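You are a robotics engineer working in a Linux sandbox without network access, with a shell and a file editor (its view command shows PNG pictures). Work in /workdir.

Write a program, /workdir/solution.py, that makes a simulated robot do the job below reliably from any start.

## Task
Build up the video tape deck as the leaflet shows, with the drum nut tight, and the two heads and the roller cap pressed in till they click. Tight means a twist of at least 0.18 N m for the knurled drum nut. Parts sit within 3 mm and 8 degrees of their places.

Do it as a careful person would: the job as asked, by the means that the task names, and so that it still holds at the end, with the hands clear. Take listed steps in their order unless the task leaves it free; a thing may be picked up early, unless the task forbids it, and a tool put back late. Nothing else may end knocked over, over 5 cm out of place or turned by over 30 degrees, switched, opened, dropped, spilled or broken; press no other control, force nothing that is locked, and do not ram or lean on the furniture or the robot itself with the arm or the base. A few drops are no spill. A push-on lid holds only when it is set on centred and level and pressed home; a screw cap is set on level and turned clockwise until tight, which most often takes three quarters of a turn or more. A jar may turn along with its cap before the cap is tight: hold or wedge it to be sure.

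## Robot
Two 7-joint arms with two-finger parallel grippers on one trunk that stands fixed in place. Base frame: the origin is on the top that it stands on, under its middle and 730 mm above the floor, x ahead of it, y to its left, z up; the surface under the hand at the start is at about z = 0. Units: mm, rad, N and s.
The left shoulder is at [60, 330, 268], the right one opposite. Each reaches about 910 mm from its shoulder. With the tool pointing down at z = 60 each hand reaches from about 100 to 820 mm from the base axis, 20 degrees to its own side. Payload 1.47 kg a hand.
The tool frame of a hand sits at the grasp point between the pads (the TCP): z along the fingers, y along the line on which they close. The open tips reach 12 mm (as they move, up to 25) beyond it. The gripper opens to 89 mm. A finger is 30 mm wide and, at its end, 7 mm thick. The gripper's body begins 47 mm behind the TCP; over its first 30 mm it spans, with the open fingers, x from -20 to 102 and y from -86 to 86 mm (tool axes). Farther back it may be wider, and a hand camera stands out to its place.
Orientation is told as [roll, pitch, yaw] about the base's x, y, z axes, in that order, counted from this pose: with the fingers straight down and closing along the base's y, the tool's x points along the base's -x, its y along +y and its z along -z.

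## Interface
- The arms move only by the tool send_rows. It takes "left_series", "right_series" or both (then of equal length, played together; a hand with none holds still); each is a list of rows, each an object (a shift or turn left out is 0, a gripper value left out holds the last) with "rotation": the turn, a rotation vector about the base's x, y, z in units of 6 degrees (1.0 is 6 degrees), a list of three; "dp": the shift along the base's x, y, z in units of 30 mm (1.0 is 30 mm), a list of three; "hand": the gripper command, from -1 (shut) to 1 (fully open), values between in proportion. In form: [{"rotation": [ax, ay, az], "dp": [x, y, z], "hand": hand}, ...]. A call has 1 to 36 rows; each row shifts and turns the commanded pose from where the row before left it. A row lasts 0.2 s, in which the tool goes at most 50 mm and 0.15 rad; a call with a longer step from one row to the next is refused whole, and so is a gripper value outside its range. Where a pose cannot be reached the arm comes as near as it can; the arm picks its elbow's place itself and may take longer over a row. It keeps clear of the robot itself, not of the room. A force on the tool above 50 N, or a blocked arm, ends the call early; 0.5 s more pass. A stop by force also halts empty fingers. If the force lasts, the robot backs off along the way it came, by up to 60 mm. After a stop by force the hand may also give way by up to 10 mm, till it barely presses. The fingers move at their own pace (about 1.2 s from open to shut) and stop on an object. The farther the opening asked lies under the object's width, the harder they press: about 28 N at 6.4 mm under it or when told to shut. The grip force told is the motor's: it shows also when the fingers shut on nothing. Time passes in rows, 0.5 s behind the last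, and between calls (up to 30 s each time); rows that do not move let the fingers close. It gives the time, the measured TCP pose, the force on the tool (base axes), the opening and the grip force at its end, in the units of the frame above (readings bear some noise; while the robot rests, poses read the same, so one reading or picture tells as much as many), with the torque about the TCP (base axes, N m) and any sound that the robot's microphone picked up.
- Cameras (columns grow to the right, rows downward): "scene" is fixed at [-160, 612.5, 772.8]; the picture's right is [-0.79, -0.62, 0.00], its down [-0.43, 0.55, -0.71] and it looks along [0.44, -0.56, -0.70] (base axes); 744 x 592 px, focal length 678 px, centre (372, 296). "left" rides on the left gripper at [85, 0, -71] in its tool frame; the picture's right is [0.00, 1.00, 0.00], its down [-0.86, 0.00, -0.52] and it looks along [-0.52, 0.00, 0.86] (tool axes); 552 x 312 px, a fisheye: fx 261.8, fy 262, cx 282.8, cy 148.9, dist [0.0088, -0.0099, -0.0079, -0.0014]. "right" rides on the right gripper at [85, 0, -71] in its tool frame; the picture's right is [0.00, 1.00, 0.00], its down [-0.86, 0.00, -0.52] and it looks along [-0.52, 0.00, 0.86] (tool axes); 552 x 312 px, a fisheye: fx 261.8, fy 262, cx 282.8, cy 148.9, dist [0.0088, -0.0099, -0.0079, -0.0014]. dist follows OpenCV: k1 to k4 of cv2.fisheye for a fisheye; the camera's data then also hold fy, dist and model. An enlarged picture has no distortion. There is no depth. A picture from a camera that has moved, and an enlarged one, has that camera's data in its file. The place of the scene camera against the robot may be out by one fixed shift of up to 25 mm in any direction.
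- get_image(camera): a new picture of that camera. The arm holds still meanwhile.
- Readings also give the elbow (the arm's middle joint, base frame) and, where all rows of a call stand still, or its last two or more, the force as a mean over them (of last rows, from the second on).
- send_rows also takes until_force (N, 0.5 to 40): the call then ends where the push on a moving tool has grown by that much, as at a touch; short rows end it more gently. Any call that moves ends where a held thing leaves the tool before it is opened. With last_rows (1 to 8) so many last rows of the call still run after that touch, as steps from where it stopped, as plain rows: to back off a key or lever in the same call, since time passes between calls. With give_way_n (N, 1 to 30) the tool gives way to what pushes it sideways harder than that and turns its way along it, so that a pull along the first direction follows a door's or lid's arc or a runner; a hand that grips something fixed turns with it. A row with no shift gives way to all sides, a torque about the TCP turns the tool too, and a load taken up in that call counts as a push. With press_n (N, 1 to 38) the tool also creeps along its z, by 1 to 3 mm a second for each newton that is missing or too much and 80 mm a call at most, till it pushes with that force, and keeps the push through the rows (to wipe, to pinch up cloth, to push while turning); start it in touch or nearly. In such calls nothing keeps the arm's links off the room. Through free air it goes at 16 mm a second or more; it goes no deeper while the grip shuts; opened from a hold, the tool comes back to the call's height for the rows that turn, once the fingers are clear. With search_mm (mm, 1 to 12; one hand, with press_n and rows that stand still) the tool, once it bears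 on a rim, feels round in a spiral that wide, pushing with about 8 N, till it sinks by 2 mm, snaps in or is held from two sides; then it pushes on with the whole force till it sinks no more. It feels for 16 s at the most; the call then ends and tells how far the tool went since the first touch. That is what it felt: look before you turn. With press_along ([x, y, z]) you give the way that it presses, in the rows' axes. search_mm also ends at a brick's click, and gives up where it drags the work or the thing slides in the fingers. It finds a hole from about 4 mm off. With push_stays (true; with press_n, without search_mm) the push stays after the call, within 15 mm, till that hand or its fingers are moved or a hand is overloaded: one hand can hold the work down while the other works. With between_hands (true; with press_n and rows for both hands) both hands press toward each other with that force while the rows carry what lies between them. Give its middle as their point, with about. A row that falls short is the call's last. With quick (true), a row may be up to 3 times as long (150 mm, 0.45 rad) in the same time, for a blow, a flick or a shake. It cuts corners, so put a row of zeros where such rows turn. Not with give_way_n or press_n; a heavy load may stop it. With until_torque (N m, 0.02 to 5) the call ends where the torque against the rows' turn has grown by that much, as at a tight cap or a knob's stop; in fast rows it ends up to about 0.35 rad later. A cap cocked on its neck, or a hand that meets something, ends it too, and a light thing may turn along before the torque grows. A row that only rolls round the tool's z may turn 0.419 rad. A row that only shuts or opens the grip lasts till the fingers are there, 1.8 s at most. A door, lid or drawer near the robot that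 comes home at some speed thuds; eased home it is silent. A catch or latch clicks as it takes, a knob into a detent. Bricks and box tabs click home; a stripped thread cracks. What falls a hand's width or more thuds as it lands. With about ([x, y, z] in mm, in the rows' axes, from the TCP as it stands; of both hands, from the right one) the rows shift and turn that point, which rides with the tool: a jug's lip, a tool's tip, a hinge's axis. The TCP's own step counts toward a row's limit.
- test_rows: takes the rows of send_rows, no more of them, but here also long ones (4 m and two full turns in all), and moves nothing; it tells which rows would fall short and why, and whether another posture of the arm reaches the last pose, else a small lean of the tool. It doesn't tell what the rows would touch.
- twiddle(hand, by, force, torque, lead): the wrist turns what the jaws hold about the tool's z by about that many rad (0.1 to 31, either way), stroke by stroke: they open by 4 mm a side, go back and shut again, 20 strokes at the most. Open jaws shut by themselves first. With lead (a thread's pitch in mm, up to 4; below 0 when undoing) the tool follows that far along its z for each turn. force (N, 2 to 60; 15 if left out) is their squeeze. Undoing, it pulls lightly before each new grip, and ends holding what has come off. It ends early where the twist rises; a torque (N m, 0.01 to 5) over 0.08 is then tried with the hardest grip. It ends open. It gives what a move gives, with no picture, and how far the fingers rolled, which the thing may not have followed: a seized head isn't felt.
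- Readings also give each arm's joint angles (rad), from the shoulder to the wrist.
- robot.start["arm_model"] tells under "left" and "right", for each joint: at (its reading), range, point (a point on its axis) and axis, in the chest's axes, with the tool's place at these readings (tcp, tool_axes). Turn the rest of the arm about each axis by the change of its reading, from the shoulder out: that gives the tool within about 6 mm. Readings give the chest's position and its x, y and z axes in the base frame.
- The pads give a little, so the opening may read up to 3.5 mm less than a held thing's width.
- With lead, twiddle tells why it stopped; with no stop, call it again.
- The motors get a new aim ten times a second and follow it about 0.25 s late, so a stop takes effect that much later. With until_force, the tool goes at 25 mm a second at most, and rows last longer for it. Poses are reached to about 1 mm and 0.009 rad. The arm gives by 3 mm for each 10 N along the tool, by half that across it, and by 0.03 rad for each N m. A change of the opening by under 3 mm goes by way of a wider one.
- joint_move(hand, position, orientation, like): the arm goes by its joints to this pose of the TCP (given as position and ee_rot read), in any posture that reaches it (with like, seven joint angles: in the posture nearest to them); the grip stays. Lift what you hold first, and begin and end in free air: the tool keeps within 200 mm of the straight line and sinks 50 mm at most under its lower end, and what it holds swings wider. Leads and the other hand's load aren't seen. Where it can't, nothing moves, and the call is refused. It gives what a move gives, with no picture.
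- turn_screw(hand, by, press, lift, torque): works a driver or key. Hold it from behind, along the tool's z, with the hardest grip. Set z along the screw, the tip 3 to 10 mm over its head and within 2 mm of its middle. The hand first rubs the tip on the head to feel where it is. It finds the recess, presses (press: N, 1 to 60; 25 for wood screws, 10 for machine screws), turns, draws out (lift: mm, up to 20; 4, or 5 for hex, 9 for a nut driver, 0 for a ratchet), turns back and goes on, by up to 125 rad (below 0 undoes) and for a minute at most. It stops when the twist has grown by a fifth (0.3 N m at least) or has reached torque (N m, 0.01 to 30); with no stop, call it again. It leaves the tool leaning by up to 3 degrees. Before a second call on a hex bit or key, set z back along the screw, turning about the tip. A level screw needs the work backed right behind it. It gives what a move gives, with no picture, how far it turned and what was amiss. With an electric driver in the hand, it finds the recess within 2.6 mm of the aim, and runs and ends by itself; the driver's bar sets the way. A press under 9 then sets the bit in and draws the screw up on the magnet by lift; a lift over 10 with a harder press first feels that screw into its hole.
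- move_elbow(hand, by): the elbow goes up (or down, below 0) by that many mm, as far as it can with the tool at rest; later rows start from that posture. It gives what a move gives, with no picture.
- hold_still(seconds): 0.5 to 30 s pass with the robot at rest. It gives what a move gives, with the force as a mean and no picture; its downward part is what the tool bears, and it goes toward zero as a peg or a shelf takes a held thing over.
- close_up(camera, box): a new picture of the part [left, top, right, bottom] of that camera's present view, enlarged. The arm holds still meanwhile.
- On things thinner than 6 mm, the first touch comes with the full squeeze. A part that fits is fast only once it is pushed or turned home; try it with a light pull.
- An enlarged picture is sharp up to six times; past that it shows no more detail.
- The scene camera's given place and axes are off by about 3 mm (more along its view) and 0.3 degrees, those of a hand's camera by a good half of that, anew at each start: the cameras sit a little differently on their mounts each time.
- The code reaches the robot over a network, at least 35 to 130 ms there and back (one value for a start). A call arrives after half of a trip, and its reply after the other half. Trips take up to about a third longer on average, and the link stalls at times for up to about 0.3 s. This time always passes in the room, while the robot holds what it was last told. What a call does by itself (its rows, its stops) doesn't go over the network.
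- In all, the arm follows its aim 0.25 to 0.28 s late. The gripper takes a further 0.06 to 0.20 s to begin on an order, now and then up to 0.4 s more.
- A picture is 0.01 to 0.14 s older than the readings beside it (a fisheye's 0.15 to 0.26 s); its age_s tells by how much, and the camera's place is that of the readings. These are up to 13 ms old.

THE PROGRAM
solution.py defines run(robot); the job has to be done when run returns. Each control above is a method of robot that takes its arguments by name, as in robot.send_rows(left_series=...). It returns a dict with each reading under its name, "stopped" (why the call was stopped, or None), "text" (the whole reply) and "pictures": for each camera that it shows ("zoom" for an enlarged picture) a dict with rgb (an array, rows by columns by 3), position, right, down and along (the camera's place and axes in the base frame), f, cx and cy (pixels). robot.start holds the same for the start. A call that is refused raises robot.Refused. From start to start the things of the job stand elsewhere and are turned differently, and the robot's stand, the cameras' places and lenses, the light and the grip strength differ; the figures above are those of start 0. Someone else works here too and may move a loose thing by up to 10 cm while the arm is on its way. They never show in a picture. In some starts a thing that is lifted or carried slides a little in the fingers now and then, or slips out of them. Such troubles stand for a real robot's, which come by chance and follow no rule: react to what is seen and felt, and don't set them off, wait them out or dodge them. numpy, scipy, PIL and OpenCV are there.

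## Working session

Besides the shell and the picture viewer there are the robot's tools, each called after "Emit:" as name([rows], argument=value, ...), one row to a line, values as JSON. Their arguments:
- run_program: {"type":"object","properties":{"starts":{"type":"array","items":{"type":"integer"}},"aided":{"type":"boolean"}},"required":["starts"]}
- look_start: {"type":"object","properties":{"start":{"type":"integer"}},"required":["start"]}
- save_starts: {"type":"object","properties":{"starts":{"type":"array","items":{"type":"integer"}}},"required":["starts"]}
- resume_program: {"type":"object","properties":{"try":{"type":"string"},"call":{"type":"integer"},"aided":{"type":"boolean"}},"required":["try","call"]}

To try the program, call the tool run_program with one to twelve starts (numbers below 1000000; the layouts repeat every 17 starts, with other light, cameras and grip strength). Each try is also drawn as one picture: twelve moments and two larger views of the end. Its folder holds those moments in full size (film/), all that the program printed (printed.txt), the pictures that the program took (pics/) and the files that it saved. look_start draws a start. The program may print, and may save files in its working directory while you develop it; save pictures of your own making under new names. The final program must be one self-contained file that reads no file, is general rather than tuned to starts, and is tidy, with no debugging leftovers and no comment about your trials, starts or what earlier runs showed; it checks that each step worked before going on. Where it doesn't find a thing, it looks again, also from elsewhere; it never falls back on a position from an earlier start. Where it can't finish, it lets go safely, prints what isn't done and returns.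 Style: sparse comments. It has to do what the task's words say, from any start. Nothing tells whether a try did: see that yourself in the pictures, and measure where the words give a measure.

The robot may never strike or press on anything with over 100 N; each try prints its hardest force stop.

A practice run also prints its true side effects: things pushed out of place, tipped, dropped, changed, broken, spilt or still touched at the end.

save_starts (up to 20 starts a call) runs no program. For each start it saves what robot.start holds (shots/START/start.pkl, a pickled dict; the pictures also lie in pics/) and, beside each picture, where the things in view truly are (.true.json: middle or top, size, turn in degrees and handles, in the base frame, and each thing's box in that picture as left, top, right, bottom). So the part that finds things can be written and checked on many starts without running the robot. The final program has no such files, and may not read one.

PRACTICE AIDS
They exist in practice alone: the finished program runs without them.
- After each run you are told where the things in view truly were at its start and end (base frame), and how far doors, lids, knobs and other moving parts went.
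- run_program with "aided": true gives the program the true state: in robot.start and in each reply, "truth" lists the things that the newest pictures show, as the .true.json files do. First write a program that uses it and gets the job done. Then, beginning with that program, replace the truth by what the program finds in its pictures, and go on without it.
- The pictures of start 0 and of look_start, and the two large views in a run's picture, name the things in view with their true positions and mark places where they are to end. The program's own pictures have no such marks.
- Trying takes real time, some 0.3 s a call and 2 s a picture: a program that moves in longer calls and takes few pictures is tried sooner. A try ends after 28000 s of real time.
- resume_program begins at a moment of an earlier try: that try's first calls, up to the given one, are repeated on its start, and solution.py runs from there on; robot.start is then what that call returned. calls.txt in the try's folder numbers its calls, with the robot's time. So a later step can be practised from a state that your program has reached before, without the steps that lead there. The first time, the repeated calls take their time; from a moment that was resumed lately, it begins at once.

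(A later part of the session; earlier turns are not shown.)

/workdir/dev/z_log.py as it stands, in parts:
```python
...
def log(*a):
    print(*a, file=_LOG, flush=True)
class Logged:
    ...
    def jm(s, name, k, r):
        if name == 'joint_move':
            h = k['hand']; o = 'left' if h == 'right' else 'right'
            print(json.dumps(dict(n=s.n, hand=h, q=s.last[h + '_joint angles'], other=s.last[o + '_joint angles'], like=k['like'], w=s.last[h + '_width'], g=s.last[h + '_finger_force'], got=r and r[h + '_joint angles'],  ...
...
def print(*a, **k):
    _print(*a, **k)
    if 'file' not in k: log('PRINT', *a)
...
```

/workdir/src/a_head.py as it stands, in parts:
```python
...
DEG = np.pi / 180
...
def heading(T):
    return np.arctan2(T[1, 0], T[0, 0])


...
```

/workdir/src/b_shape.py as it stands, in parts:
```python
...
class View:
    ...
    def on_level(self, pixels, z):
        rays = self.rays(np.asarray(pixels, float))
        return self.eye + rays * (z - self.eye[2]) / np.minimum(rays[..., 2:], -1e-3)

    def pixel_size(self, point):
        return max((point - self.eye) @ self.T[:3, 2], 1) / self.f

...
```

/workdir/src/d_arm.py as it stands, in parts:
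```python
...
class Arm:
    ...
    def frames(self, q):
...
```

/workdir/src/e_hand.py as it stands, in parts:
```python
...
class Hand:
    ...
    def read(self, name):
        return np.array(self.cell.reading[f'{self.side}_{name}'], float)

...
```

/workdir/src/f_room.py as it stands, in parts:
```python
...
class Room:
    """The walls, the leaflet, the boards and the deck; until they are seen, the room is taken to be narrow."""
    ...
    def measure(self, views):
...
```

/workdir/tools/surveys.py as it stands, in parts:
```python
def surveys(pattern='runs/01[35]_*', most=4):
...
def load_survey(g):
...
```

```bash
cd /workdir && cat src/i_grasp.py src/j_job.py
```

```text
# ---------------------------------------------------------------- planning a grip

PAD_HALF = 15.
WIDE, NARROW = 14., 7.
NUT_STROKES = 2., 1.


class Hold:
    """A way to grip a part: the tool's pose in the part's axes, the width between the fingers, and a cost."""

    def __init__(self, part, T, width, pitch, cost):
        self.T, self.width, self.pitch, self.cost = T, width, pitch, cost
        self.depth = tip_reach(width) - apply(inverse(T), part.shape.points)[:, 2].min()


def holds(part, over_end):
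    """Ways to grip the part from its top end, or from its bottom end; best first."""
    half, (low, high), end = part.half, part.zone, np.eye(4)
    floors, contact = [(low, 0), (low + 3, .4)], (low - 3, high)
    if low > 4 and part.radius < 2 * half.max():
        floors, contact = floors + [(3, .6)], (0, high)
    if over_end:
        end, floors, contact = part.flip, [(3, 0), (6, .4)], (0, part.height)
        if part.round:
            radius, z0, z1 = part.shape.rounds[part.shape.rounds[:, 2].argmax(), 2:]
            half, contact = (radius, radius), (part.height - z1, part.height - z0)
    found = []
    for side in range(1 if part.round else 2):
        width, across = 2 * half[1 - side], 0 if part.round else half[side] - 2
        touch = np.array([(x, 0, z) for x in (-across, 0, across) for z in np.linspace(*contact, 40)])
        for pitch in np.arange(-90, 91, 15) * DEG:
            R = rot_y(pitch) @ DOWN
            for offset in (0, -5, 5, -10, 10):
                for floor, cost in floors:
                    tip = np.array([offset, 0, floor + PAD_HALF * abs(np.sin(pitch))])
                    on_pad = (touch - tip) @ R
                    on_pad = touch[(abs(on_pad[:, 0]) < PAD_HALF - 2) & (on_pad[:, 2] < 0) & (on_pad[:, 2] > -35)]
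                    length = np.ptp(on_pad[:, 2]) if len(on_pad) else 0
                    if length > 4.5:
                        T = end @ pose(R=rot_z(side * np.pi / 2)) @ pose(tip - tip_reach(width) * R[:, 2], R)
                        found.append(Hold(part, T, width, pitch, cost + abs(offset) / 8 + max(11 - length, 0) / 3))
    return sorted(found, key=lambda hold: hold.cost)


class Reach:
    """The ways for a hand to come, with a hold, to a part at one of several poses."""

    def __init__(self, hand, part, hold, poses, costs, solids, sweep=0.):
        self.hand, self.part, self.hold, self.solids, self.sweep = hand, part, hold, solids, sweep
        self.poses, self.grips = poses, poses @ hold.T
        self.open = hand_balls(hold.width + WIDE)
        self.bulk = self.open[self.open[:, 3] > 12]
        tilt = np.arccos(np.clip(-self.grips[:, 2, 2], -1, 1))
        self.costs = np.where(tilt < 80 * DEG, costs + (tilt / (40 * DEG)) ** 2, np.inf)
        self.openings = np.zeros(len(poses))
        live = np.isfinite(self.costs)
        self.costs[live] += crowding(hand_gap(solids, self.bulk, self.grips[live]))
        live = np.isfinite(self.costs)
        wide, narrow = self.finger_cost(live, WIDE), self.finger_cost(live, NARROW) + 1
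        self.costs[live] += np.minimum(wide, narrow)
        self.openings[live] = hold.width + np.where(wide < narrow, WIDE, NARROW)

    def finger_cost(self, which, extra):
        balls = np.vstack([hand_balls(self.hold.width), hand_balls(self.hold.width + extra)])
        gap = np.min([hand_gap(self.solids, balls[balls[:, 3] < 12], self.grips[which] @ pose((0, 0, -back)))
                      for back in (0, self.hold.depth / 2, self.hold.depth)], 0)
        return np.where(gap > .8, np.maximum(2.5 - gap, 0) + np.maximum(10 - gap, 0) / 10, np.inf)

    def options(self, loaded):
        """Options for Hand.travel; a loaded hand comes straight down, an empty one along its fingers."""
        if loaded:
            balls = np.vstack([self.open, np.r_[self.part.middle(inverse(self.hold.T)), self.part.bulk]])
            paths = [[raised(grip, balls), grip] for grip in self.grips]
        else:
            paths = [[raised(before(grip, self.hold), self.open), before(grip, self.hold), grip] for grip in self.grips]
        if self.sweep:
            paths = [path + [rolled(path[-1], -self.sweep)] for path in paths]
        return self.hand.options(np.array(paths), self.costs, self.solids, self.bulk)


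def before(grip, hold):
    """The tool's pose with the fingertips a little short of the part."""
    return grip @ pose((0, 0, -hold.depth - 10))


def rolled(T, angle):
    return pose(T[:3, 3], rot_z(angle) @ T[:3, :3])


def twins(part):
    """The poses that the part has to all appearances."""
    T = part.T
    if part.round and lean(T) > .02:
        T = pose(T[:3, 3], rot_z(np.arctan2(T[1, 2], T[0, 2])) @ rot_y(lean(T)))
    return np.concatenate([T @ part.spins] + [T @ part.flip @ part.spins] * part.two_ended)


def free_places(cell, part, near, turns):
    """Poses, and their costs, in which the part could be set down on the table, turned in one of these ways."""
    points = np.array([(x, y, BOARD_TOP + 45) for x in range(170, 540, 20) for y in range(-380, 381, 20)], float)
    solids = cell.obstacles(part)
    solids.add_box((-135, -100, 0), (135, 100, 60), cell.room.deck)
    for other in cell.parts:
        if other is not part and other.T is not None and not other.fitted:
            solids.add_cylinder(*other.middle()[:2], other.bulk, 60)
    costs = np.linalg.norm(points - near, axis=1) / 400 + np.hypot(points[:, 0] - 380, abs(points[:, 1]) - 270) / 120
    usable = np.flatnonzero(solids.distance(points) > max(part.bulk + 15, 40))
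    chosen = []
    for k in usable[np.argsort(costs[usable])]:
        levels = cell.room.levels(points[k], part.bulk + 10)
        if len(chosen) < 8 and len(levels) == 1 and all(np.hypot(*(points[k] - p)[:2]) > 70 for p, _ in chosen):
            chosen.append((np.r_[points[k, :2], levels], costs[k]))
    poses = [part.resting(point, rot_z(a * DEG) @ R) for point, _ in chosen for a in range(0, 360, 30) for R in turns]
    return np.array(poses).reshape(-1, 4, 4), np.repeat([cost for _, cost in chosen], 12 * len(turns))


def errands(part):
    """What a grip can be for, best first: the seat, standing the part up, laying it down, or only moving it."""
    tilt = min(lean(part.T), np.pi - lean(part.T)) if part.two_ended else lean(part.T)
    return ['seat'] * int(tilt < 55 * DEG) + ['stand' if tilt < 115 * DEG else 'lay'] + ['move'] * int(tilt > 10 * DEG)


def goals_for(cell, part, errand, T):
    """Poses and costs for the end of an errand with the part, which is taken up at T."""
    if errand == 'seat':
        return cell.room.deck @ part.seat @ part.spins, 0
    turns = {'stand': [np.eye(3)], 'move': [T[:3, :3]],
             'lay': [rot_y(s * np.pi / 2) @ rot_z(a * np.pi / 2) for s in (-1, 1) for a in range(1 if part.round else 2)]}[errand]
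    poses, costs = free_places(cell, part, part.middle(T), turns)
    if errand == 'move':
        costs = costs + 4 * abs(poses[:, 1, 2] + np.sign(poses[:, 1, 3]) * np.hypot(poses[:, 0, 2], poses[:, 1, 2])) / 2
    return poses, costs


def plan_grip(cell, hand, part, errand):
    """The cost of the best hold with which the hand can run the errand, its Reach for the part, and the options."""
    solids, poses = cell.obstacles(part), twins(part)
    candidates = holds(part, errand == 'lay') + (holds(part, True) if errand == 'move' and not part.two_ended else [])
    if errand == 'seat':
        candidates = [hold for hold in candidates if abs(hold.pitch) < 35 * DEG and not (part.screws and hold.T[0, 3])]
    goals, costs = goals_for(cell, part, errand, part.T)
    ranked = []
    for hold in candidates if len(goals) else ():
        take = Reach(hand, part, hold, poses, 0, solids)
        if np.isfinite(take.costs).any():
            give = errand != 'move' and Reach(hand, part, hold, goals, costs, solids, NUT_STROKES[-1] * (errand == 'seat' and part.screws))
            cost = hold.cost + 4 * abs(hold.pitch) * (errand == 'seat')
            ranked.append((cost + take.costs.min() + (give and give.costs.min()), cost, take, give))
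    best, tried = None, []
    for least, cost, take, give in sorted(ranked, key=lambda entry: entry[0]):
        if not np.isfinite(least) or best and best[0] < least + 3.5:
            break
        tried.append((take.hold.pitch, take.hold.width))
        if tried.count(tried[-1]) > 2:
            continue
        taking = take.options(False)
        giving = taking and (give.options(True) if give else [[0]])
        if giving and (not best or cost + taking[0][0] + giving[0][0] < best[0]):
            best = cost + taking[0][0] + giving[0][0], take, taking
    return best
# ---------------------------------------------------------------- the job

NUDGES = (0, 0), (0, 0), (.8, 0), (-.8, 0), (0, .7), (0, -.7), (1.6, 0), (-1.6, 0)
NUT_PITCH, NUT_TORQUES = 1.25, (.27, .22, .2)


class Job(Cell):
    """Takes the parts to the deck one by one."""

    def build(self):
        self.draw_in()
        for part in self.parts:
            if not part.fitted:
                self.fit_part(part)

    def fit_part(self, part):
        errands_left = []
        for _ in range(14):
            try:
                if not self.hand.part:
                    errands_left = ['seat', 'seat']
                    errand = self.pick(part)
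                    errands_left = errands_left if errand == 'seat' else [errand]
                errand = errands_left.pop() if errands_left else 'stand'
                if errand == 'seat':
                    return self.place(part)
                self.set_down(part, errand)
            except (Trouble, self.robot.Refused) as trouble:
                print(f'{part.name}: {trouble}')
                self.back_off()
        raise Trouble(f'the {part.name} could not be fitted')

    def holding(self):
        hand = self.hand
        if hand.part and abs(hand.width + 1.5 - hand.hold.width) > 4.5:
            hand.part.T, hand.part = None, None
        return hand.part is not None

    def check_grip(self):
        if not self.holding():
            raise Trouble('it is not between the fingers')

    def back_off(self):
        """Gets the hand back into free air after a mishap, with its part if that comes along easily."""
        hand = self.hand
        self.command('hold_still', seconds=1.5)
        for attempt in range(3):
            if not self.holding() and hand.read('finger_force') > 5:
                hand.grip(min(hand.width + 10, 89))
            try:
                return hand.rise()
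            except Trouble:
                if self.holding() and attempt:
                    self.let_go(hand.width + 10)

    def let_go(self, opening):
        hand = self.hand
        hand.part.T, hand.part = hand.tool @ hand.held, None
        hand.grip(opening)

    def find(self, part):
        """Finds the loose part and gives close pictures of it."""
        for attempt in range(5):
            if part.T is None:
                self.survey()
            if part.T is not None:
                for hand in self.hands_for(part.middle()):
                    try:
                        views = self.inspect(part) if self.use(hand) else []
                    except Trouble:
                        continue
                    if views:
                        return views
                    break
        raise Trouble('it is not found')

    def pick(self, part):
        """Takes the part up, and tells the errand that this grip is good for."""
        views = self.find(part)
        for errand in errands(part):
            for hand in self.hands_for(part.middle()):
                plan = plan_grip(self, self.use(hand), part, errand)
                if plan:
                    self.take(part, views, *plan[1:])
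                    return errand
        raise Trouble('there is no way to grip it')

    def take(self, part, views, reach, options):
        hand, hold = self.hand, reach.hold
        hand.grip(hold.width + WIDE)
        k = hand.travel(options)
        part.T = reach.poses[k]
        if reach.openings[k] < hold.width + WIDE:
            hand.grip(reach.openings[k])
        hand.creep(before(part.T @ hold.T, hold))
        view = hand.look(part.middle(), 3 * part.bulk + 30)
        flat = laid_flat(part, part.T, self.room)[1] < .01
        slack = [1, 1, .05, .001, .001, .001 if part.round else .03] if flat else [1, 1, 1, .03, .03, .03]
        if support(part.shape, fit(part.shape, part.T, [view], slack), [view]) < .55 * support(part.shape, part.T, views):
            raise Trouble('it is no longer where it was')
        part.T = fit(part.shape, part.T, views + [view], slack, (.8, .6, .45, .3, .3))
        hand.settle(before(part.T @ hold.T, hold), 1)
        part.handled = True
        hand.creep(part.T @ hold.T)
        hand.grip(0)
        middle, R = apply(inverse(hand.tool), part.middle()) * [1, 0, 1], hold.T[:3, :3].T
        hand.part, hand.hold, hand.held = part, hold, pose(middle - R[:, 2] * part.height / 2, R)
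        if not self.holding():
            part.T = reach.poses[k]
            raise Trouble('the fingers did not get hold of it')
        hand.rise()
        self.check_grip()

    def carry(self, part, goals, costs, sweeps=(0.,)):
        """Brings the held part over one of these poses; gives its number, the opening to let go with, and the sweep."""
        hand, solids = self.hand, self.obstacles(part)
        hold = Hold(part, inverse(hand.held), hand.hold.width, 0, 0)
        for sweep in sweeps:
            reach = Reach(hand, part, hold, goals, costs, solids, sweep)
            options = reach.options(True) if len(goals) else []
            if options:
                k = hand.travel(options)
                self.check_grip()
                return k, reach.openings[k], sweep
        raise Trouble('there is no way to put it down as it is held')

    def see_held(self, view):
        """Corrects the part's pose in the hand; it may have slid along the pads."""
        hand = self.hand
        part, tool = hand.part, hand.tool
        stayed = fit(part.shape, tool @ hand.held, [view], [.15, .05, 2, .002, .02, .002], (1.5, 1.1, .8, .6, .45, .3, .3), tool[:3, :3])
        slides = np.array([(x, 0, z) for x in np.arange(-8, 8.1, .8) for z in np.arange(-8, 8.1, .8)]) @ tool[:3, :3].T
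        found = []
        for pitch in np.arange(-24, 25, 6) * DEG:
            T = tool @ pose(R=rot_y(pitch)) @ hand.held
            T = shifted(T, part.middle(stayed) - part.middle(T))
            score = evidence(part, T, view, slides)[0]
            found.append((score.max(), shifted(T, slides[score.argmax()])))
        slid = [fit(part.shape, T, [view], [3, .05, 3, .002, .1, .002], axes=tool[:3, :3]) for _, T in sorted(found, key=lambda f: -f[0])[:3]]
        shares = [support(part.shape, T, [view]) * prior for T, prior in zip([stayed] + slid, (1, .85, .85, .85))]
        log('   held', rel(hand.held, inverse(tool) @ stayed, 1), [rel(hand.held, inverse(tool) @ T, 1) for T in slid[:1]], np.array(shares))  # DEV
        if max(shares) < .2:
            raise Trouble('it is not seen in the hand')
        hand.held = inverse(tool) @ ([stayed] + slid)[np.argmax(shares)]
        view.covers.append((part.shape, tool @ hand.held))

    def see_deck(self, views):
        """Corrects the deck's pose, and tells whether the last picture bears it out."""
        views[-1].covers += [(p.shape, self.room.deck @ p.seat) for p in self.parts if p.fitted]
        deck = fit_flat(DECK, self.room.deck, views[-1:], (3, 2, 1.5, 1, .7, .5, .4, .3))
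        log('   deck', rel(self.room.deck, deck), edge_support(DECK, deck, views[-1]))  # DEV
        if support(DECK, deck, views[-1:]) < .38:
            return False
        self.room.deck = deck
        return True

    def sight(self, part, size):
        """Looks at the held part and the deck under it."""
        hand = self.hand
        view = hand.look((apply(hand.tool @ hand.held, [0, 0, 0]) + apply(self.room.deck, part.seat[:3, 3])) / 2, size)
        self.check_grip()
        self.see_held(view)
        return self.see_deck([view])

    def place(self, part):
        hand = self.hand
        for _ in range(3):
            k, opening, sweep = self.carry(part, *goals_for(self, part, 'seat', None), NUT_STROKES if part.screws else (0.,))
            if self.sight(part, 220):
                self.thread(part, part.spins[k])
                break
            self.find_deck()
        else:
            raise Trouble('the deck is not seen under it')
        done = self.screw(part, sweep) if part.screws else self.push_home(part)
        self.let_go(opening)
        hand.rise()
        self.confirm(part, done)

    def height(self, part):
        """How far the held part is above its seat."""
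        return (self.hand.tool @ self.hand.held)[2, 3] - part.seat[2, 3]

    def thread(self, part, spin):
        """Lowers the held part onto its post or into its socket."""
        hand = self.hand

        def over(height):
            return shifted(self.room.deck @ part.seat @ spin @ inverse(hand.held), UP * height)

        for aside in NUDGES:
            hand.creep(over(part.entry + 6))
            if not self.sight(part, 140):
                raise Trouble('the deck is no longer seen under it')
            along = unit(np.cross(hand.tool[:3, 1], UP))
            hand.settle(shifted(over(part.entry + 3), aside[0] * along + aside[1] * np.cross(UP, along)))
            hand.press(3, 8 + int(part.entry / 3))
            log('   in', aside, 'height %.1f of %.1f' % (self.height(part), part.entry), hand.tool[:2, 3] - over(0)[:2, 3])  # DEV
            self.check_grip()
            if self.height(part) < part.entry - 1.2:
                return
            hand.glide(shifted(hand.aim, 3 * UP))
        raise Trouble('it does not go on')

    def push_home(self, part):
        """Presses the held part down; tells whether it has clicked, if it should."""
        for force in (6, 10, 14, 18) if part.clicks else (4, 7):
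            if not part.clicks and self.height(part) < 1:
                break
            clicked = self.hand.press(force)
            log('   push', force, 'height %.1f' % self.height(part), clicked)  # DEV
            if clicked:
                return True
        return not part.clicks

    def screw(self, part, sweep):
        """Runs the nut down, stroke by stroke, and tightens it."""
        hand = self.hand
        first, start = self.height(part), hand.aim[:3, :3]
        centre = apply(self.room.deck, part.seat[:3, 3]) - start @ hand.held[:3, 3]

        def grip_anew(height):
            hand.grip(hand.hold.width + 8)
            hand.glide(pose(centre + UP * height, start), sweep=.14)
            hand.settle(pose(centre + UP * height, start), .7)
            hand.grip(0)
            if not self.holding():
                raise Trouble('the fingers lost the nut')

        hand.glide(shifted(hand.aim, .5 * UP))
        for stroke in range(int(10 * 2 * np.pi / sweep)):
            height = max(first - stroke * sweep / (2 * np.pi) * NUT_PITCH, 0)
            if stroke:
                grip_anew(height)
            lower = pose(centre + UP * max(height - sweep / (2 * np.pi) * NUT_PITCH, 0), start)
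            if hand.glide(rolled(lower, -sweep), sweep=.07, until_torque=.1):
                log('   stop at stroke', stroke, 'height', height)  # DEV
                if height > 2.5:
                    continue
                for torque in NUT_TORQUES:
                    grip_anew(0)
                    stopped = hand.glide(rolled(hand.aim, -min(sweep, 1.2)), sweep=.035, until_torque=torque)
                    log('   tighten', torque, stopped, wrap(heading(hand.tool) - heading(pose(R=start))))  # DEV
                    if stopped:
                        return True
        raise Trouble('it does not come tight')

    def seat_error(self, part):
        """Looks at the part on the deck: how far it is above its seat, or None if it is not seen there."""
        seat = self.room.deck @ part.seat
        view = self.hand.look(part.middle(seat), 140)
        slack = [.3, .3, 5, .02, .02, .03]
        poses = [fit(part.shape, shifted(seat, UP * z), [view], slack) for z in np.arange(0, part.entry + 1, 3.5)]
        scores = [evidence(part, T, view) for T in poses]
        T = max(poses, key=lambda T: evidence(part, T, view)[0][0] * support(part.shape, T, [view]))
        score, most = evidence(part, T, view)
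        log('   seat', rel(seat, T), 'share %.2f edges %.2f' % (score[0] / most, support(part.shape, T, [view])))  # DEV
        return T[2, 3] - seat[2, 3] if support(part.shape, T, [view]) > .25 and score[0] > .3 * most else None

    def confirm(self, part, done):
        """Checks that the part sits home, and presses it with the fingertips if it doesn't."""
        hand = self.hand
        for attempt in range(3):
            error = self.seat_error(part)
            if error is None:
                raise Trouble('it is not seen on its seat')
            if error < 1.5 and (done or attempt == 2 and not part.screws):
                part.fitted = True
                return
            top = apply(self.room.deck @ part.seat, [0, 0, part.height + error])
            hand.grip(0)
            hand.creep(pose(top + UP * (tip_reach(0) + 4), align(hand.aim[:3, 2], -UP) @ hand.aim[:3, :3]))
            hand.press(3, 8)
            done |= any(hand.press(force) for force in ((10, 16, 24, 32) if part.clicks else (6, 10)))
            hand.glide(shifted(hand.aim, 5 * UP))
            hand.grip(60)
            hand.rise()
        raise Trouble('it does not sit home')

    def set_down(self, part, errand):
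        """Puts the held part on a free place, to be gripped anew."""
        hand = self.hand
        goals, costs = goals_for(self, part, errand, hand.tool @ hand.held)
        k, opening, _ = self.carry(part, goals, costs)
        self.see_held(hand.look(part.middle(hand.tool @ hand.held), 3 * part.bulk + 30))
        hand.creep(shifted(goals[k] @ inverse(hand.held), 4 * UP))
        hand.press(2, 5)
        hand.glide(shifted(hand.aim, .3 * UP))
        self.let_go(opening)
        hand.creep(before(hand.aim, hand.hold))
        hand.rise()


def run(robot):
    job = Job(robot)
    try:
        job.build()
    except (Trouble, robot.Refused) as trouble:
        print(trouble)
    job.park_both()
    missing = [part.name for part in job.parts if not part.fitted]
    print('not done: ' + ', '.join(missing) if missing else 'the deck is built')
```

```bash
cd /workdir && cat dev/z_log.py tools/build.sh tools/lib.py tools/surveys.py tools/fake.py tools/lg.sh tools/around.sh tools/t_plan.py tools/par.sh
```

```text
import json, sys, time as _time, traceback
np.set_printoptions(precision=2, suppress=True, linewidth=220)
_LOG, _JM = open('log.txt', 'w'), open('jm.txt', 'w')
def log(*a):
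    print(*a, file=_LOG, flush=True)
class Logged:
    def __init__(s, robot):
        s.r, s.start, s.Refused, s.n, s.k, s.last, s.truth = robot, robot.start, robot.Refused, 0, 0, robot.start, {}
        s.take(robot.start)
    def take(s, r):
        for name in {t['name'] for t in r.get('truth') or []}:
            new = [t for t in r['truth'] if t['name'] == name]
            old = [t for t in s.truth.get(name, []) if 'guide' in name and len(new) < 2 and np.linalg.norm(np.subtract(t['centre'], new[0]['centre'])) > 5]
            s.truth[name] = (new + old[:1])
    def jm(s, name, k, r):
        if name == 'joint_move':
            h = k['hand']; o = 'left' if h == 'right' else 'right'
            print(json.dumps(dict(n=s.n, hand=h, q=s.last[h + '_joint angles'], other=s.last[o + '_joint angles'], like=k['like'], w=s.last[h + '_width'], g=s.last[h + '_finger_force'], got=r and r[h + '_joint angles'], dt=r and r['time'] - s.last['time'])), file=_JM, flush=True)
    def __getattr__(s, name):
        def call(**k):
            s.n += 1
            brief = {a: (len(v) if 'series' in a else np.round(v, 2).tolist() if isinstance(v, (list, float)) else v) for a, v in k.items() if a not in ('like', 'orientation', 'box')}
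            try: r = getattr(s.r, name)(**k)
            except s.Refused as e:
                s.n -= 1; log('   REFUSED', name, brief, e); s.jm(name, k, None); raise
            s.jm(name, k, r)
            s.take(r)
            if name in ('close_up', 'get_image'):
                p = dict(list(r['pictures'].values())[0]); f = 'p%03d' % s.k; s.k += 1
                cv2.imwrite(f + '.png', p.pop('rgb')[:, :, ::-1], [cv2.IMWRITE_PNG_COMPRESSION, 1])
                T = {h: pose(s.last[h + '_position'], Rotation.from_euler('xyz', s.last[h + '_ee_rot']).as_matrix() @ DOWN) for h in ('left', 'right')}
                p.update(q={h: s.last[h + '_joint angles'] for h in T}, cam=k['camera'], left=T['left'], right_=T['right'], lw=s.last['left_width'], rw=s.last['right_width'], truth=r.get('truth'), call=s.n, note=getattr(s, 'note', None) if 'note' in s.__dict__ else None)
                json.dump({a: (v.tolist() if isinstance(v, np.ndarray) else v) for a, v in p.items()}, open(f + '.json', 'w'))
                log('  #%d %s %s' % (s.n, f, k['camera']))
            else:
                s.last = r; h = k.get('hand') or ('left' if 'left_series' in k else 'right' if 'right_series' in k else None)
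                extra = [l for l in r['text'].split('\n') if not l.startswith(('left_', 'right_', 'time:', 'chest', 'head pan', 'hardest')) and 'joints allow' not in l and l.strip()]
                if h: log('  #%d %.0fs %s %s -> %s F%s M%s w%.1f g%.0f %s' % (s.n, r['time'], name, ' '.join('%s=%s' % x for x in brief.items()), r[h + '_position'], r[h + '_force'], r[h + '_ft_torque'], r[h + '_width'], r[h + '_finger_force'], ' | '.join(extra)))
                elif extra: log('  #%d' % s.n, ' | '.join(extra))
            return r
        return call
TRUE_NAMES = {'sound head': 'silver sound head', 'erase head': 'red erase head', 'lower drum': 'dull lower drum', 'head drum': 'green-topped head drum', 'drum nut': 'knurled drum nut', 'pinch roller': 'rubber pinch roller', 'roller cap': 'yellow roller cap', 'guide roller': 'white guide roller', 'small gear': 'small blue gear', 'large gear': 'large white gear', 'clutch wheel': 'orange clutch wheel', 'black reel': 'black reel table', 'grey reel': 'grey reel table'}

def rel(A, B, short=False):
    D = inverse(A) @ B
    if short:
        return np.r_[(B[:3, 3] - A[:3, 3])[[0, 2]], turn_vector(B[:3, :3] @ A[:3, :3].T)[1] / DEG].round(1).tolist()
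    return np.r_[D[:3, 3], turn_vector(D[:3, :3]) / DEG].round(2).tolist()
_run, _print = run, print
def print(*a, **k):
    _print(*a, **k)
    if 'file' not in k: log('PRINT', *a)
def _trace(cls, name):
    f = getattr(cls, name)
    def g(self, *a, **k):
        log('>>', name, *[x.name for x in a if isinstance(x, Part)])
        self.robot.note = name + ' ' + ''.join(x.name for x in a if isinstance(x, Part))
        return f(self, *a, **k)
    setattr(cls, name, g)
for _n in 'survey calibrate find_deck inspect take place set_down confirm back_off screw'.split(): _trace(Job, _n)
_pin = pin_down
def pin_down(part, views, *a):
    r = _pin(part, views, *a); log('   pin', len(views), a[-1], part.middle(r[0]), 'lean %.0f share %.2f edges %.2f' % (lean(r[0]) / DEG, r[1], r[2])); return r
_plan = plan_grip
def plan_grip(cell, hand, part, errand):
    t0 = _time.process_time(); r = _plan(cell, hand, part, errand)
    log('   plan', hand.side, errand, r and ('%.1f' % r[0], 'pitch %.0f' % (r[1].hold.pitch / DEG), r[1].hold.T[:3, 3], r[1].hold.width), '%.0fs' % (_time.process_time() - t0)); return r
def run(robot):
    t0 = _time.time(); robot = Logged(robot)
    try: _run(robot)
    except Exception: print(traceback.format_exc()[-500:])
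    print('%d calls %d pics %.0f s real, %.0f s sim' % (robot.n, robot.k, _time.time() - t0, robot.last['time']))
#!/bin/bash
# build.sh files... : sources + given dev files -> solution.py
cd /workdir; cat src/*.py "$@" > solution.py; python3 -m py_compile solution.py
import sys,json,glob,os,time
W='/workdir/'
for _f in sorted(glob.glob(W+'src/[a-h]_*.py')): exec(compile(open(_f).read(),_f,'exec'))
np.set_printoptions(precision=2,suppress=True,linewidth=200)
import pickle
START=pickle.load(open(W+'shots/0/start.pkl','rb')); ARMS={s:Arm(s,START) for s in ('left','right')}
def loadv(f,mount=np.eye(4),mat=None):
    f=f[:-4] if f.endswith('.png') else f[:-5] if f.endswith('.json') else f
    p=json.load(open(f+'.json')); p['rgb']=cv2.imread(f+'.png')[:,:,::-1].copy()
    arms=(np.zeros((0,3)),np.zeros(0))
    if 'q' in p:
        B=[ARMS[s].balls(p['q'][s],hand_balls(89)) for s in ARMS]; K=[b[2]<(6 if s==p['cam'] else 7) for b,s in zip(B,ARMS)]
        arms=(np.vstack([b[0][0][k] for b,k in zip(B,K)]),np.concatenate([b[1][k] for b,k in zip(B,K)]))
    h=p['cam']; v=View(p,np.array(p['left' if h=='left' else 'right_']),p['lw' if h=='left' else 'rw'],mount,arms,mat); v.p=p; v.name=f; return v
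def overlay(v,items,scale=1,crop=None):
    im=cv2.resize(v.rgb,None,fx=scale,fy=scale,interpolation=cv2.INTER_CUBIC)
    for sh,T in items:
        P,_=v.edges(sh,T)
        for u in (v.project(apply(T,P))+.5)*scale-.5: cv2.circle(im,(int(u[0]*16),int(u[1]*16)),10,(255,0,255),-1,cv2.LINE_AA,4)
    if crop is not None:
        X,size=crop; u=(v.project(np.array(X))+.5)*scale; h=size/2/v.pixel_size(np.array(X))*scale
        im=cv2.getRectSubPix(im,(int(2*h),int(2*h)),tuple(map(float,u)))
    return im
def save(ims,n,f=W+'out/m.png',size=None,labels=None):
    if size: ims=[cv2.resize(i,(size,size*i.shape[0]//i.shape[1]),interpolation=cv2.INTER_AREA) for i in ims]
    h=max(i.shape[0] for i in ims); w=max(i.shape[1] for i in ims); M=np.zeros((h*((len(ims)+n-1)//n),w*n,3),np.uint8)
    for k,i in enumerate(ims):
        i=np.ascontiguousarray(i)
        if labels: cv2.putText(i,str(labels[k]),(2,11),0,.38,(255,255,0),1,cv2.LINE_AA)
        M[h*(k//n):h*(k//n)+i.shape[0],w*(k%n):w*(k%n)+i.shape[1]]=i
    cv2.imwrite(f,M[:,:,::-1])
def surveys(pattern='runs/01[35]_*', most=4):
    out=[]
    for run in sorted(glob.glob(W+pattern)):
        groups=[]; leaf=None; last=None
        for f in sorted(glob.glob(run+'/p[0-9]*.json')):
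            d=json.load(open(f))
            for t in d['truth'] or []:
                if 'leaflet' in t['name']: leaf=leaf or t
            if d['note']=='survey ':
                if last!='survey ': groups.append([])
                groups[-1].append(f)
            last=d['note']
        out+=[(run.split('/')[-1],k,g,leaf) for k,g in enumerate(groups[:most])]
    return out
def load_survey(g):
    vs=[loadv(f) for f in g]
    for cam in ('left','right'):
        mine=[v for v in vs if v.p['cam']==cam]
        if mine:
            m=mat_colour(mine)
            for v in mine: v.mat=m
    return vs
exec(open('/workdir/tools/data.py').read())
def log(*a): pass
for _f in sorted(glob.glob(W+'src/[i-z]_*.py')): exec(compile(open(_f).read(),_f,'exec'))
class FakeRobot:
    class Refused(Exception): pass
    def __init__(s,k):
        s.start=pickle.load(open(W+'shots/%d/start.pkl'%k,'rb')); s.r=dict(s.start); s.r['stopped']=None; s.moves=0
    def joint_move(s,hand,position,orientation,like):
        s.r=dict(s.r); s.r[hand+'_position']=position; s.r[hand+'_ee_rot']=orientation; s.r[hand+'_joint angles']=like; s.moves+=1; return s.r
#!/bin/bash
# lg.sh run [from [to]] : compact log
sed -n "/${2:-.}/,/${3:-@@@}/p" /workdir/runs/$1*/log.txt | grep -v "^  #[0-9]* p[0-9]" | sed 's/the force on the tool changed by as much as was asked.*got/FORCE/; s/send_rows //; s/_series//; s/np.float64//g; s/position=\[[^]]*\]//; s/\([0-9]\.[0-9][0-9]\)[0-9]\{4,\}/\1/g; s/  */ /g; s/, / /g' | cut -c1-${W:-330}
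#!/bin/bash
# around.sh run pattern before after [nth]
n=$(grep -n "$2" /workdir/runs/$1*/log.txt | sed -n "${5:-1}p" | cut -d: -f1)
sed -n "$((n>$3?n-$3:1)),$((n+$4))p" /workdir/runs/$1*/log.txt | sed 's/the force on the tool changed by as much as was asked.*got/FORCE/; s/send_rows //; s/_series//; s/np.float64//g; s/position=\[[^]]*\]//; s/press_along=\[0, 0, -1\]//; s/M\[[^]]*\]//; s/\([0-9]\.[0-9][0-9]\)[0-9]\{4,\}/\1/g; s/  */ /g; s/, / /g' | cut -c1-${W:-170}
exec(open('/workdir/tools/fake.py').read())
for k in map(int,sys.argv[1:]):
    c=Job(FakeRobot(k)); c.draw_in(); t0=time.time()
    c.room.__dict__.update(pickle.load(open(W+'out/surv%d.pkl'%k,'rb'))[0]); line=[]
    for p,g in zip(c.parts,GT[k]['parts']): p.T=g['T']
    for h in c.hands: h.look=lambda *a: None
    for p in c.parts:
        s=''
        for rep in range(4):
            plan=None
            for errand in errands(p):
                for n,hand in enumerate(c.hands_for(p.middle())):
                    plan=plan_grip(c,c.use(hand),p,errand)
                    if plan: break
                if plan: break
            if not plan: s+='FAIL:'+p.name; break
            hold=plan[1].hold; s+='%s%s%.0f%s'%('' if errand=='seat' else errand,'*'*n,plan[0],'p%.0f'%(hold.pitch/DEG) if abs(hold.pitch)>.01 else '')
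            try:
                st='take'; i=hand.travel(plan[2]); p.T=plan[1].poses[i]; hand.part,hand.hold,hand.held=p,hold,inverse(hold.T); c.robot.r[hand.side+'_width']=hold.width
                st='give'; goals,costs=goals_for(c,p,errand,p.T)
                i,_,sw=c.carry(p,goals,costs,NUT_STROKES if p.screws and errand=='seat' else (0.,)); p.T=goals[i]
                if sw==1: s+='short'
            except Trouble as e: s+='(%s %s)'%(st,e)
            hand.part=None
            if errand=='seat': break
            s+='>'
        p.fitted=True; line.append(s)
    print(k,' '.join(line),c.robot.moves,'%.0fs'%(time.time()-t0),flush=True)
#!/bin/bash
export OMP_NUM_THREADS=1 OPENBLAS_NUM_THREADS=1
cd /workdir; python3 $1 0 1 2 4 5 6 7 8 > /tmp/o1 2>&1 & python3 $1 10 11 12 13 14 15 16 > /tmp/o2 2>&1; wait; cat /tmp/o1 /tmp/o2
```

View /workdir/start0/pics/000_scene.png

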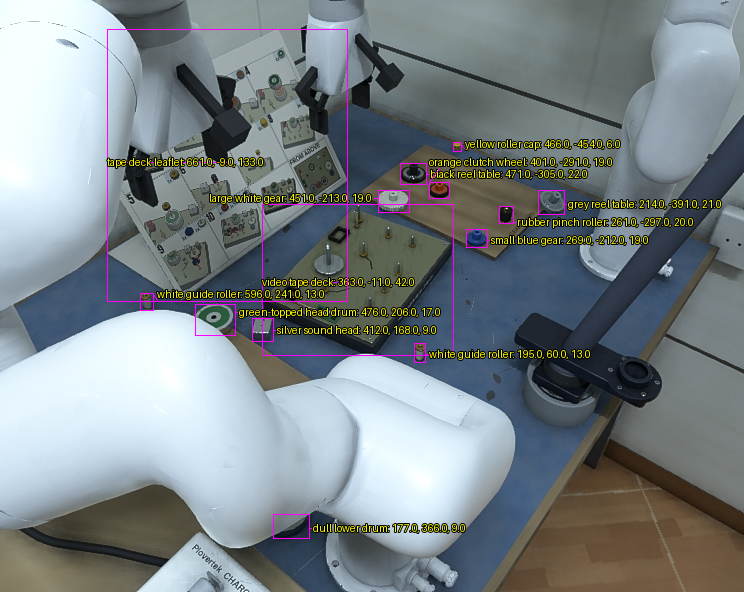

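```bash
cd /workdir && cat tools/data.py tools/t_surv.py | head -80; ls runs/015_start34 | head -20; cat runs/015_start34/printed.txt; ls out | head -50
```

```text
exec(open('/workdir/tools/lib.py').read())
RUNS={int(d.split('start')[1])-17:d for d in glob.glob(W+'runs/01[12]_start*')}
del RUNS[3]
def notes(d): return [(f[:-5],json.load(open(f))['note']) for f in sorted(glob.glob(d+'/p*.json'))]
def truths(d):
    out={}
    for f in sorted(glob.glob(d+'/p*.json')):
        for t in json.load(open(f))['truth'] or []:
            k=t['name']
            if 'guide' in k:
                k=next((n for n in (k,k+'2') if n not in out or np.linalg.norm(np.subtract(out[n]['centre'],t['centre']))<5),k)
            out[k]=t
    return out
if os.path.exists(W+'out/gt.pkl'): GT=pickle.load(open(W+'out/gt.pkl','rb'))
def gview(k,f):
    c=json.load(open(f+'.json'))['cam']; return loadv(f,GT[k]['mounts'][c],GT[k].get('ref',{}).get(c))
exec(open('/workdir/tools/data.py').read())
ks=[int(a) for a in sys.argv[1:]] or list(GT); OUT={}
for k in ks:
    t0=time.time(); G=GT[k]; vs=[gview(k,f) for f,n in notes(RUNS[k]) if n=='tile']
    r=Room(); r.measure(vs); r.find_deck(vs); P=parts_in_order()
    pts=np.dstack([PLAN_X,PLAN_Y,0*PLAN_X+20]); S=r.solids(-50); S.add_box((-133,-98,0),(133,98,PLATE),r.deck)
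    for v in vs: v.covers.append((S,np.eye(4))); v.maps={}
    free=(S.distance(pts)>4)&(PLAN_Y<r.left-20)&(PLAN_Y>r.right+20)
    share_out(P,vs,r,free); line=[]
    for p in P:
        d=min(np.linalg.norm((p.middle()-q.middle(g['T']))[:2]) for q,g in zip(P,G['parts']) if q.name==p.name) if p.T is not None else 999
        line.append('%d%s'%(100*getattr(p,'share',0),'' if d<4 else '(%s %d)'%(p.name,d)))
    pickle.dump((r.__dict__,[p.T for p in P]),open(W+'out/surv%d.pkl'%k,'wb'))
    print(k,' '.join(line),'%.0fs'%(time.time()-t0),flush=True)
calls.txt
film
film.png
jm.txt
log.txt
p000.json
p000.png
p001.json
p001.png
p002.json
p002.png
p003.json
p003.png
p004.json
p004.png
p005.json
p005.png
p006.json
p006.png
p007.json
sound head: it is not between the fingers
drum nut: the fingers did not get hold of it
the deck is built
904 calls 140 pics 1441 s real, 1729 s sim
col.pkl
deckfit.pkl
gt.pkl
leaflet.png
m.png
m1.png
m2.png
m3.png
scenes0.png
scenes1.png
scenes2.png
surv0.pkl
surv1.pkl
surv10.pkl
surv11.pkl
surv12.pkl
surv13.pkl
surv14.pkl
surv15.pkl
surv16.pkl
surv2.pkl
surv4.pkl
surv5.pkl
surv6.pkl
surv7.pkl
surv8.pkl
```

```bash
cd /workdir && grep -h "   plan" runs/015*/log.txt runs/014*/log.txt | sed "s/[(',]//g" | awk '{print $3, $4}' | sort -k1,1 -k2,2n | awk '{a[$1]=a[$1]" "$2} END{for(k in a) print k, a[k]}'; python3 - <<'E'
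import glob,re,collections
d=collections.defaultdict(list); s=collections.defaultdict(list)
for f in sorted(glob.glob('/workdir/runs/01[345]*/log.txt')):
    name=None
    for l in open(f):
        if l.startswith('>> inspect'): name=l[11:].strip(); d[name].append(None)
        if l.startswith('>> confirm'): cn=l[11:].strip()
        m=re.search(r'pin 2 .*share ([\d.-]+) edges ([\d.]+)',l)
        if m: d[name][-1]=(m[1],m[2])
        m=re.search(r'seat \[.*share ([\d.-]+) edges ([\d.]+)',l)
        if m: s[cn].append((m[1],m[2]))
for k,v in d.items(): print(k,' '.join('%s/%s'%(a[0][2:],a[1][2:]) for a in sorted(filter(None,v),key=lambda x:x[1])[:14]))
print()
for k,v in s.items(): print(k,' '.join('%s/%s'%(a[0][2:],a[1][2:]) for a in sorted(v,key=lambda x:x[1])[:14]))
E
```

```text
stand  None None None None None None None None None None None None None None None None None None None None None None None None None None None None None None None None None None None None None None None None None None 7.4 8.6 8.7 9.2 9.7 12.3 12.8
lay  8.0
seat  None None None None None None None None None None None None None None None None None None None None None None None None None None None None None None None None None None 1.2 1.3 1.6 1.8 1.8 1.9 1.9 1.9 1.9 2.0 2.0 2.0 2.0 2.1 2.1 2.1 2.1 2.2 2.3 2.3 2.3 2.3 2.4 2.4 2.4 2.4 2.5 2.5 2.5 2.5 2.6 2.6 2.6 2.6 2.7 2.7 2.7 2.8 2.8 2.8 3.0 3.0 3.1 3.1 3.2 3.4 3.5 3.6 3.6 3.7 3.7 3.8 3.8 3.9 4.0 4.0 4.1 4.2 4.2 4.3 4.5 4.5 4.6 4.6 4.7 4.7 4.8 4.9 4.9 5.0 5.1 5.2 5.3 5.4 5.5 5.7 5.7 5.8 6.0 6.1 6.1 6.2 6.3 6.4 6.6 6.6 6.7 6.7 6.8 8.4 9.8 10.8 11.1
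move  None None None None None None 2.6 3.4 4.1 5.5 5.5 5.5 5.5 5.5 5.5 5.5 5.5 5.5 5.5 5.5 5.7 5.8 5.8 6.8
sound head 60/04 57/09 57/09 63/10 54/15 51/16 60/18 45/19 52/20 37/21 39/22 59/22 45/22 58/22
erase head 70/67 61/69 74/71 78/71 77/71 67/73 63/76 70/76 66/77 80/82
lower drum 79/72 83/78 84/80 83/81 82/81 86/81 80/83 85/86 75/87 77/88
head drum 80/72 84/77 85/77 79/77 80/81 81/83 61/87 89/89
drum nut 61/55 71/57 80/58 75/60 80/60 74/61 84/62 83/62 75/65 77/65 81/68 82/69 81/69 82/69
pinch roller 82/63 86/67 78/68 84/69 87/71 87/74 86/76 90/77 82/80
roller cap 82/62 83/62 83/63 83/64 82/66 78/67 83/67
guide roller 34/15 65/58 80/67 70/78 76/79 62/80 75/80 77/81 67/81 64/82 85/83 89/84 82/84 85/84
small gear 53/36 30/39 70/43 68/43 42/43 72/44 70/47 70/49
large gear 57/36 73/37 72/37 72/39 72/40 72/41
clutch wheel 79/69 82/69 80/70 80/72 84/75 87/77
black reel 79/63 80/64 81/67 80/68 83/68 83/69 82/70 81/70 81/71
grey reel 79/52 80/55 80/58 84/61 83/61 82/62

sound head 56/67 62/70 60/71 51/71 62/73 66/74 71/78 68/79 67/80 66/82 68/84
erase head 80/59 69/62 64/65 69/70 74/74 68/75 73/77 73/77
lower drum 68/56 65/59 64/59 68/60 63/63 64/65 72/70 74/74
head drum 80/73 75/79 81/79 84/80 83/82 83/84 84/84 84/86
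drum nut 68/60 48/60 66/61 66/63 68/63 60/63 67/66
pinch roller 68/71 75/72 72/75 71/76 72/76 61/78 80/81
roller cap 71/57 74/60 70/61 78/64 73/65 79/70 65/74
guide roller 73/66 77/67 78/68 76/69 77/69 76/69 79/72 50/73 51/73 50/74 82/74 45/75 76/76 82/76
small gear 53/34 .03/35 57/35 63/36 59/37 53/39 40/40
large gear 62/31 65/34 66/35 65/35 67/35 67/36
clutch wheel 75/72 82/78 85/80 84/81 86/83 85/84
black reel 77/62 76/64 76/64 83/67 77/68 77/69
grey reel 74/51 77/53 75/54 72/55 77/56 70/59
```

```bash
cd /workdir && python3 - <<'E'
exec(open('/workdir/tools/lib.py').read())
J=[json.loads(l) for f in sorted(glob.glob(W+'runs/01[345]*/jm.txt')) for l in open(f)]
print(len(J))
ok=[j for j in J if j['got']]
Q=np.array([np.array(j['like'])*ARMS[j['hand']].sign for j in ok]); G=np.array([np.array(j['got'])*ARMS[j['hand']].sign for j in ok])
dev=abs(Q-G).max(1)
for k in range(7): print(k+1,np.percentile(Q[:,k],[0,1,5,25,50,75,95,99,100]))
E=np.array([ARMS[j['hand']].frames(np.array(j['like']))[1][3][0] for j in ok]); T=np.array([ARMS[j['hand']].frames(np.array(j['like']))[1][6][0] for j in ok])
print('elbow x',np.percentile(E[:,0],[0,1,5,25,50]),'z',np.percentile(E[:,2],[0,1,5,25,50]))
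print('tcp x',np.percentile(T[:,0],[0,1,5,25,50]),'z',np.percentile(T[:,2],[50,75,90,95,99,100]))
for name,v,edges in (('q1',abs(Q[:,0]),[0,1,1.5,2,2.4,3]),('q2',abs(Q[:,1]),[0,.1,.2,.35,.7,1,1.3,3]),('q3',abs(Q[:,2]),[0,1,1.5,2,2.4,2.7,3]),('q6',abs(Q[:,5]),[0,.1,.2,.35,1,1.5,3]),('z',T[:,2],[0,200,300,400,500,560,900])):
    print(name,[(a,int(((v>=a)&(v<b)).sum()),int(((v>=a)&(v<b)&(dev>.15)).sum())) for a,b in zip(edges,edges[1:])])
print(ARMS['right'].low,ARMS['right'].high)
E
```

```text
2657
1 [-2.85 -2.49 -1.96 -1.17 -0.1   0.74  1.74  2.33  2.76]
2 [-1.58 -1.43 -1.06 -0.63 -0.34  0.45  1.04  1.42  1.86]
3 [-2.93 -2.67 -2.2  -1.23 -0.14  1.17  2.06  2.49  2.85]
4 [0.15 0.46 1.08 1.64 1.99 2.26 2.6  2.69 2.86]
5 [-2.93 -2.64 -2.4  -0.53  0.    0.54  2.44  2.74  2.92]
6 [-1.48 -1.36 -1.14  0.32  1.38  1.83  2.25  2.5   2.78]
7 [-2.85 -2.82 -2.56 -2.02 -0.14  1.97  2.56  2.76  2.85]
elbow x [-219.46 -192.23 -104.4     4.62   78.11] z [199.19 317.74 376.25 488.78 522.87]
tcp x [-656.19 -468.14 -167.64  240.    363.85] z [ 311.23  396.34  551.86  717.21 1023.31 1142.24]
q1 [(0, 1267, 32), (1, 560, 12), (1.5, 473, 16), (2, 112, 11), (2.4, 59, 2)]
q2 [(0, 90, 11), (0.1, 100, 2), (0.2, 246, 3), (0.35, 1257, 12), (0.7, 493, 10), (1, 199, 15), (1.3, 86, 20)]
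q3 [(0, 979, 31), (1, 639, 4), (1.5, 503, 7), (2, 241, 17), (2.4, 83, 4), (2.7, 26, 10)]
q6 [(0, 41, 2), (0.1, 43, 5), (0.2, 82, 6), (0.35, 493, 14), (1, 711, 9), (1.5, 1101, 37)]
z [(0, 749, 3), (200, 325, 3), (300, 787, 8), (400, 118, 11), (500, 254, 8), (560, 200, 39)]
[-3.05 -2.02 -3.05 -0.05 -3.05 -1.66 -3.05] [3.05 2.06 3.05 3.16 3.05 3.11 3.05]
```

```bash
cd /workdir && python3 - <<'E'
import glob,re,collections
for f in sorted(glob.glob('/workdir/runs/01[345]*/log.txt')):
    name=None; out=[]
    for l in open(f):
        if l.startswith('>> inspect'): name=l[11:].strip()
        m=re.search(r'pin (\d) (\d) \[(.*)\] lean (\d+) share ([\d.-]+) edges ([\d.]+)',l)
        if m and name=='sound head' and m[1]=='2': out.append('%s l%s %s/%s'%([round(float(x)) for x in m[3].split()][:2],m[4],m[5][2:],m[6][2:]))
    print(f[14:25],' | '.join(out[-9:]))
E
cat > /tmp/t.py <<'E'
exec(open('/workdir/tools/lib.py').read()); exec(open('/workdir/tools/surveys.py').read())
for run,k,g,leaf in surveys(most=3):
    vs=load_survey(g)[:]
    vs=[v for v in vs if v.pixel_size(v.on_level(np.array(v.rgb.shape[1::-1])/2,0))>0]
    r=Room()
    try: r.measure(vs)
    except Trouble as e: print(run,k,e); continue
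    print(run,k,len(vs),'walls %.0f %.0f back %.0f'%(r.left,r.right,r.back),'leaf',r.leaflet[:2,3],'%.0f'%(heading(r.leaflet)/DEG),r.leaflet_half,leaf and (leaf['centre'],leaf.get('turn')),len(r.boards))
E
python3 /tmp/t.py
```

```text
013_start0/ [412, 168] l90 75/73
013_start2/ [215, 298] l0 74/78
014_start0/ 
015_start34 [412, 169] l90 75/73 | [389, 260] l90 70/61 | [474, 267] l180 64/67 | [432, 319] l90 64/62 | [389, 279] l0 61/64 | [389, 279] l0 61/64
015_start35 [218, 278] l0 57/57 | [218, 278] l0 57/57
015_start37 [577, -198] l90 39/22 | [667, -180] l90 54/15 | [667, -177] l45 54/28 | [683, -181] l90 51/19 | [683, -180] l90 51/16 | [668, -163] l90 62/17 | [676, -162] l67 65/23 | [307, 298] l0 61/62 | [307, 298] l0 61/62
015_start38 [624, 487] l90 45/19 | [624, 487] l90 45/19 | [274, 436] l0 58/73 | [274, 436] l0 58/73
015_start39 [459, 396] l0 53/60 | [459, 396] l0 53/60 | [390, -281] l0 58/49 | [390, -281] l0 58/49
015_start40 [259, 152] l0 66/62 | [349, 259] l0 62/53 | [349, 259] l0 64/57
015_start41 [110, 64] l70 34/31 | [108, 65] l9 33/25 | [110, 66] l69 37/27 | [110, 63] l85 30/32 | [112, 63] l107 32/35 | [-10, 319] l0 53/27 | [-10, 319] l0 53/27 | [-3, 324] l90 50/22 | [5, 318] l90 56/23
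015_start43 [431, 234] l0 64/64
013_start0 0 8 walls 493 -495 back -48 leaf [565.   -11.35] 1 216.0 ([661.0, -9.0, 133.0], None) 2
013_start2 0 8 walls 490 -495 back -48 leaf [559.    31.35] -1 216.0 ([656.0, 34.0, 133.0], None) 2
015_start34 0 8 walls 496 -492 back -48 leaf [565. -11.] 0 216.0 ([661.0, -8.0, 133.0], None) 2
015_start34 1 8 walls 496 -492 back -54 leaf [565. -11.] 0 216.0 ([661.0, -8.0, 133.0], None) 2
015_start34 2 8 walls 496 -492 back -18 leaf [562.   -11.35] 1 216.0 ([661.0, -8.0, 133.0], None) 2
015_start35 0 8 walls 445 -546 back -78 leaf [508.   -80.35] 1 216.0 ([605.0, -80.0, 133.0], None) 2
015_start35 1 8 walls 445 -546 back -108 leaf [505.   -79.65] -1 216.0 ([605.0, -80.0, 133.0], None) 2
015_start35 2 8 walls 445 -543 back -18 leaf [505.   -77.35] 1 216.0 ([605.0, -80.0, 133.0], None) 2
015_start37 0 8 walls 493 -495 back -48 leaf [559.    -4.65] -1 216.0 ([655.0, 0.0, 133.0], None) 2
015_start37 1 8 walls 499 -495 back -57 leaf [559.    -8.35] 1 216.0 ([655.0, 0.0, 133.0], None) 2
015_start37 2 8 walls 493 -495 back -30 leaf [559.    88.35] -1 216.0 ([655.0, 0.0, 133.0], None) 2
015_start38 0 8 walls 496 -495 back -48 leaf [556.   -14.35] 1 216.0 ([650.0, -11.0, 133.0], None) 2
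015_start38 1 8 walls 496 -498 back -57 leaf [550.   -14.35] 1 216.0 ([650.0, -11.0, 133.0], None) 2
015_start38 2 8 walls 496 -498 back -48 leaf [553.   -20.35] 1 216.0 ([650.0, -11.0, 133.0], None) 2
015_start39 0 8 walls 442 -543 back -78 leaf [499.01 -65.7 ] 2 216.0 ([599.0, -59.0, 133.0], None) 2
015_start40 0 8 walls 496 -495 back -48 leaf [547.   -23.35] 1 216.0 ([644.0, -21.0, 133.0], None) 2
015_start41 0 8 walls 445 -543 back -75 leaf [508.   -31.65] -1 216.0 ([605.0, -30.0, 133.0], None) 2
015_start41 1 8 walls 445 -543 back -105 leaf [508.   -28.65] -1 216.0 ([605.0, -30.0, 133.0], None) 2
015_start41 2 8 walls 445 -543 back -18 leaf [508.   -22.65] -1 216.0 ([605.0, -30.0, 133.0], None) 2
015_start43 0 8 walls 496 -492 back -48 leaf [559.   1.] 0 216.0 ([655.0, 0.0, 133.0], None) 2
```

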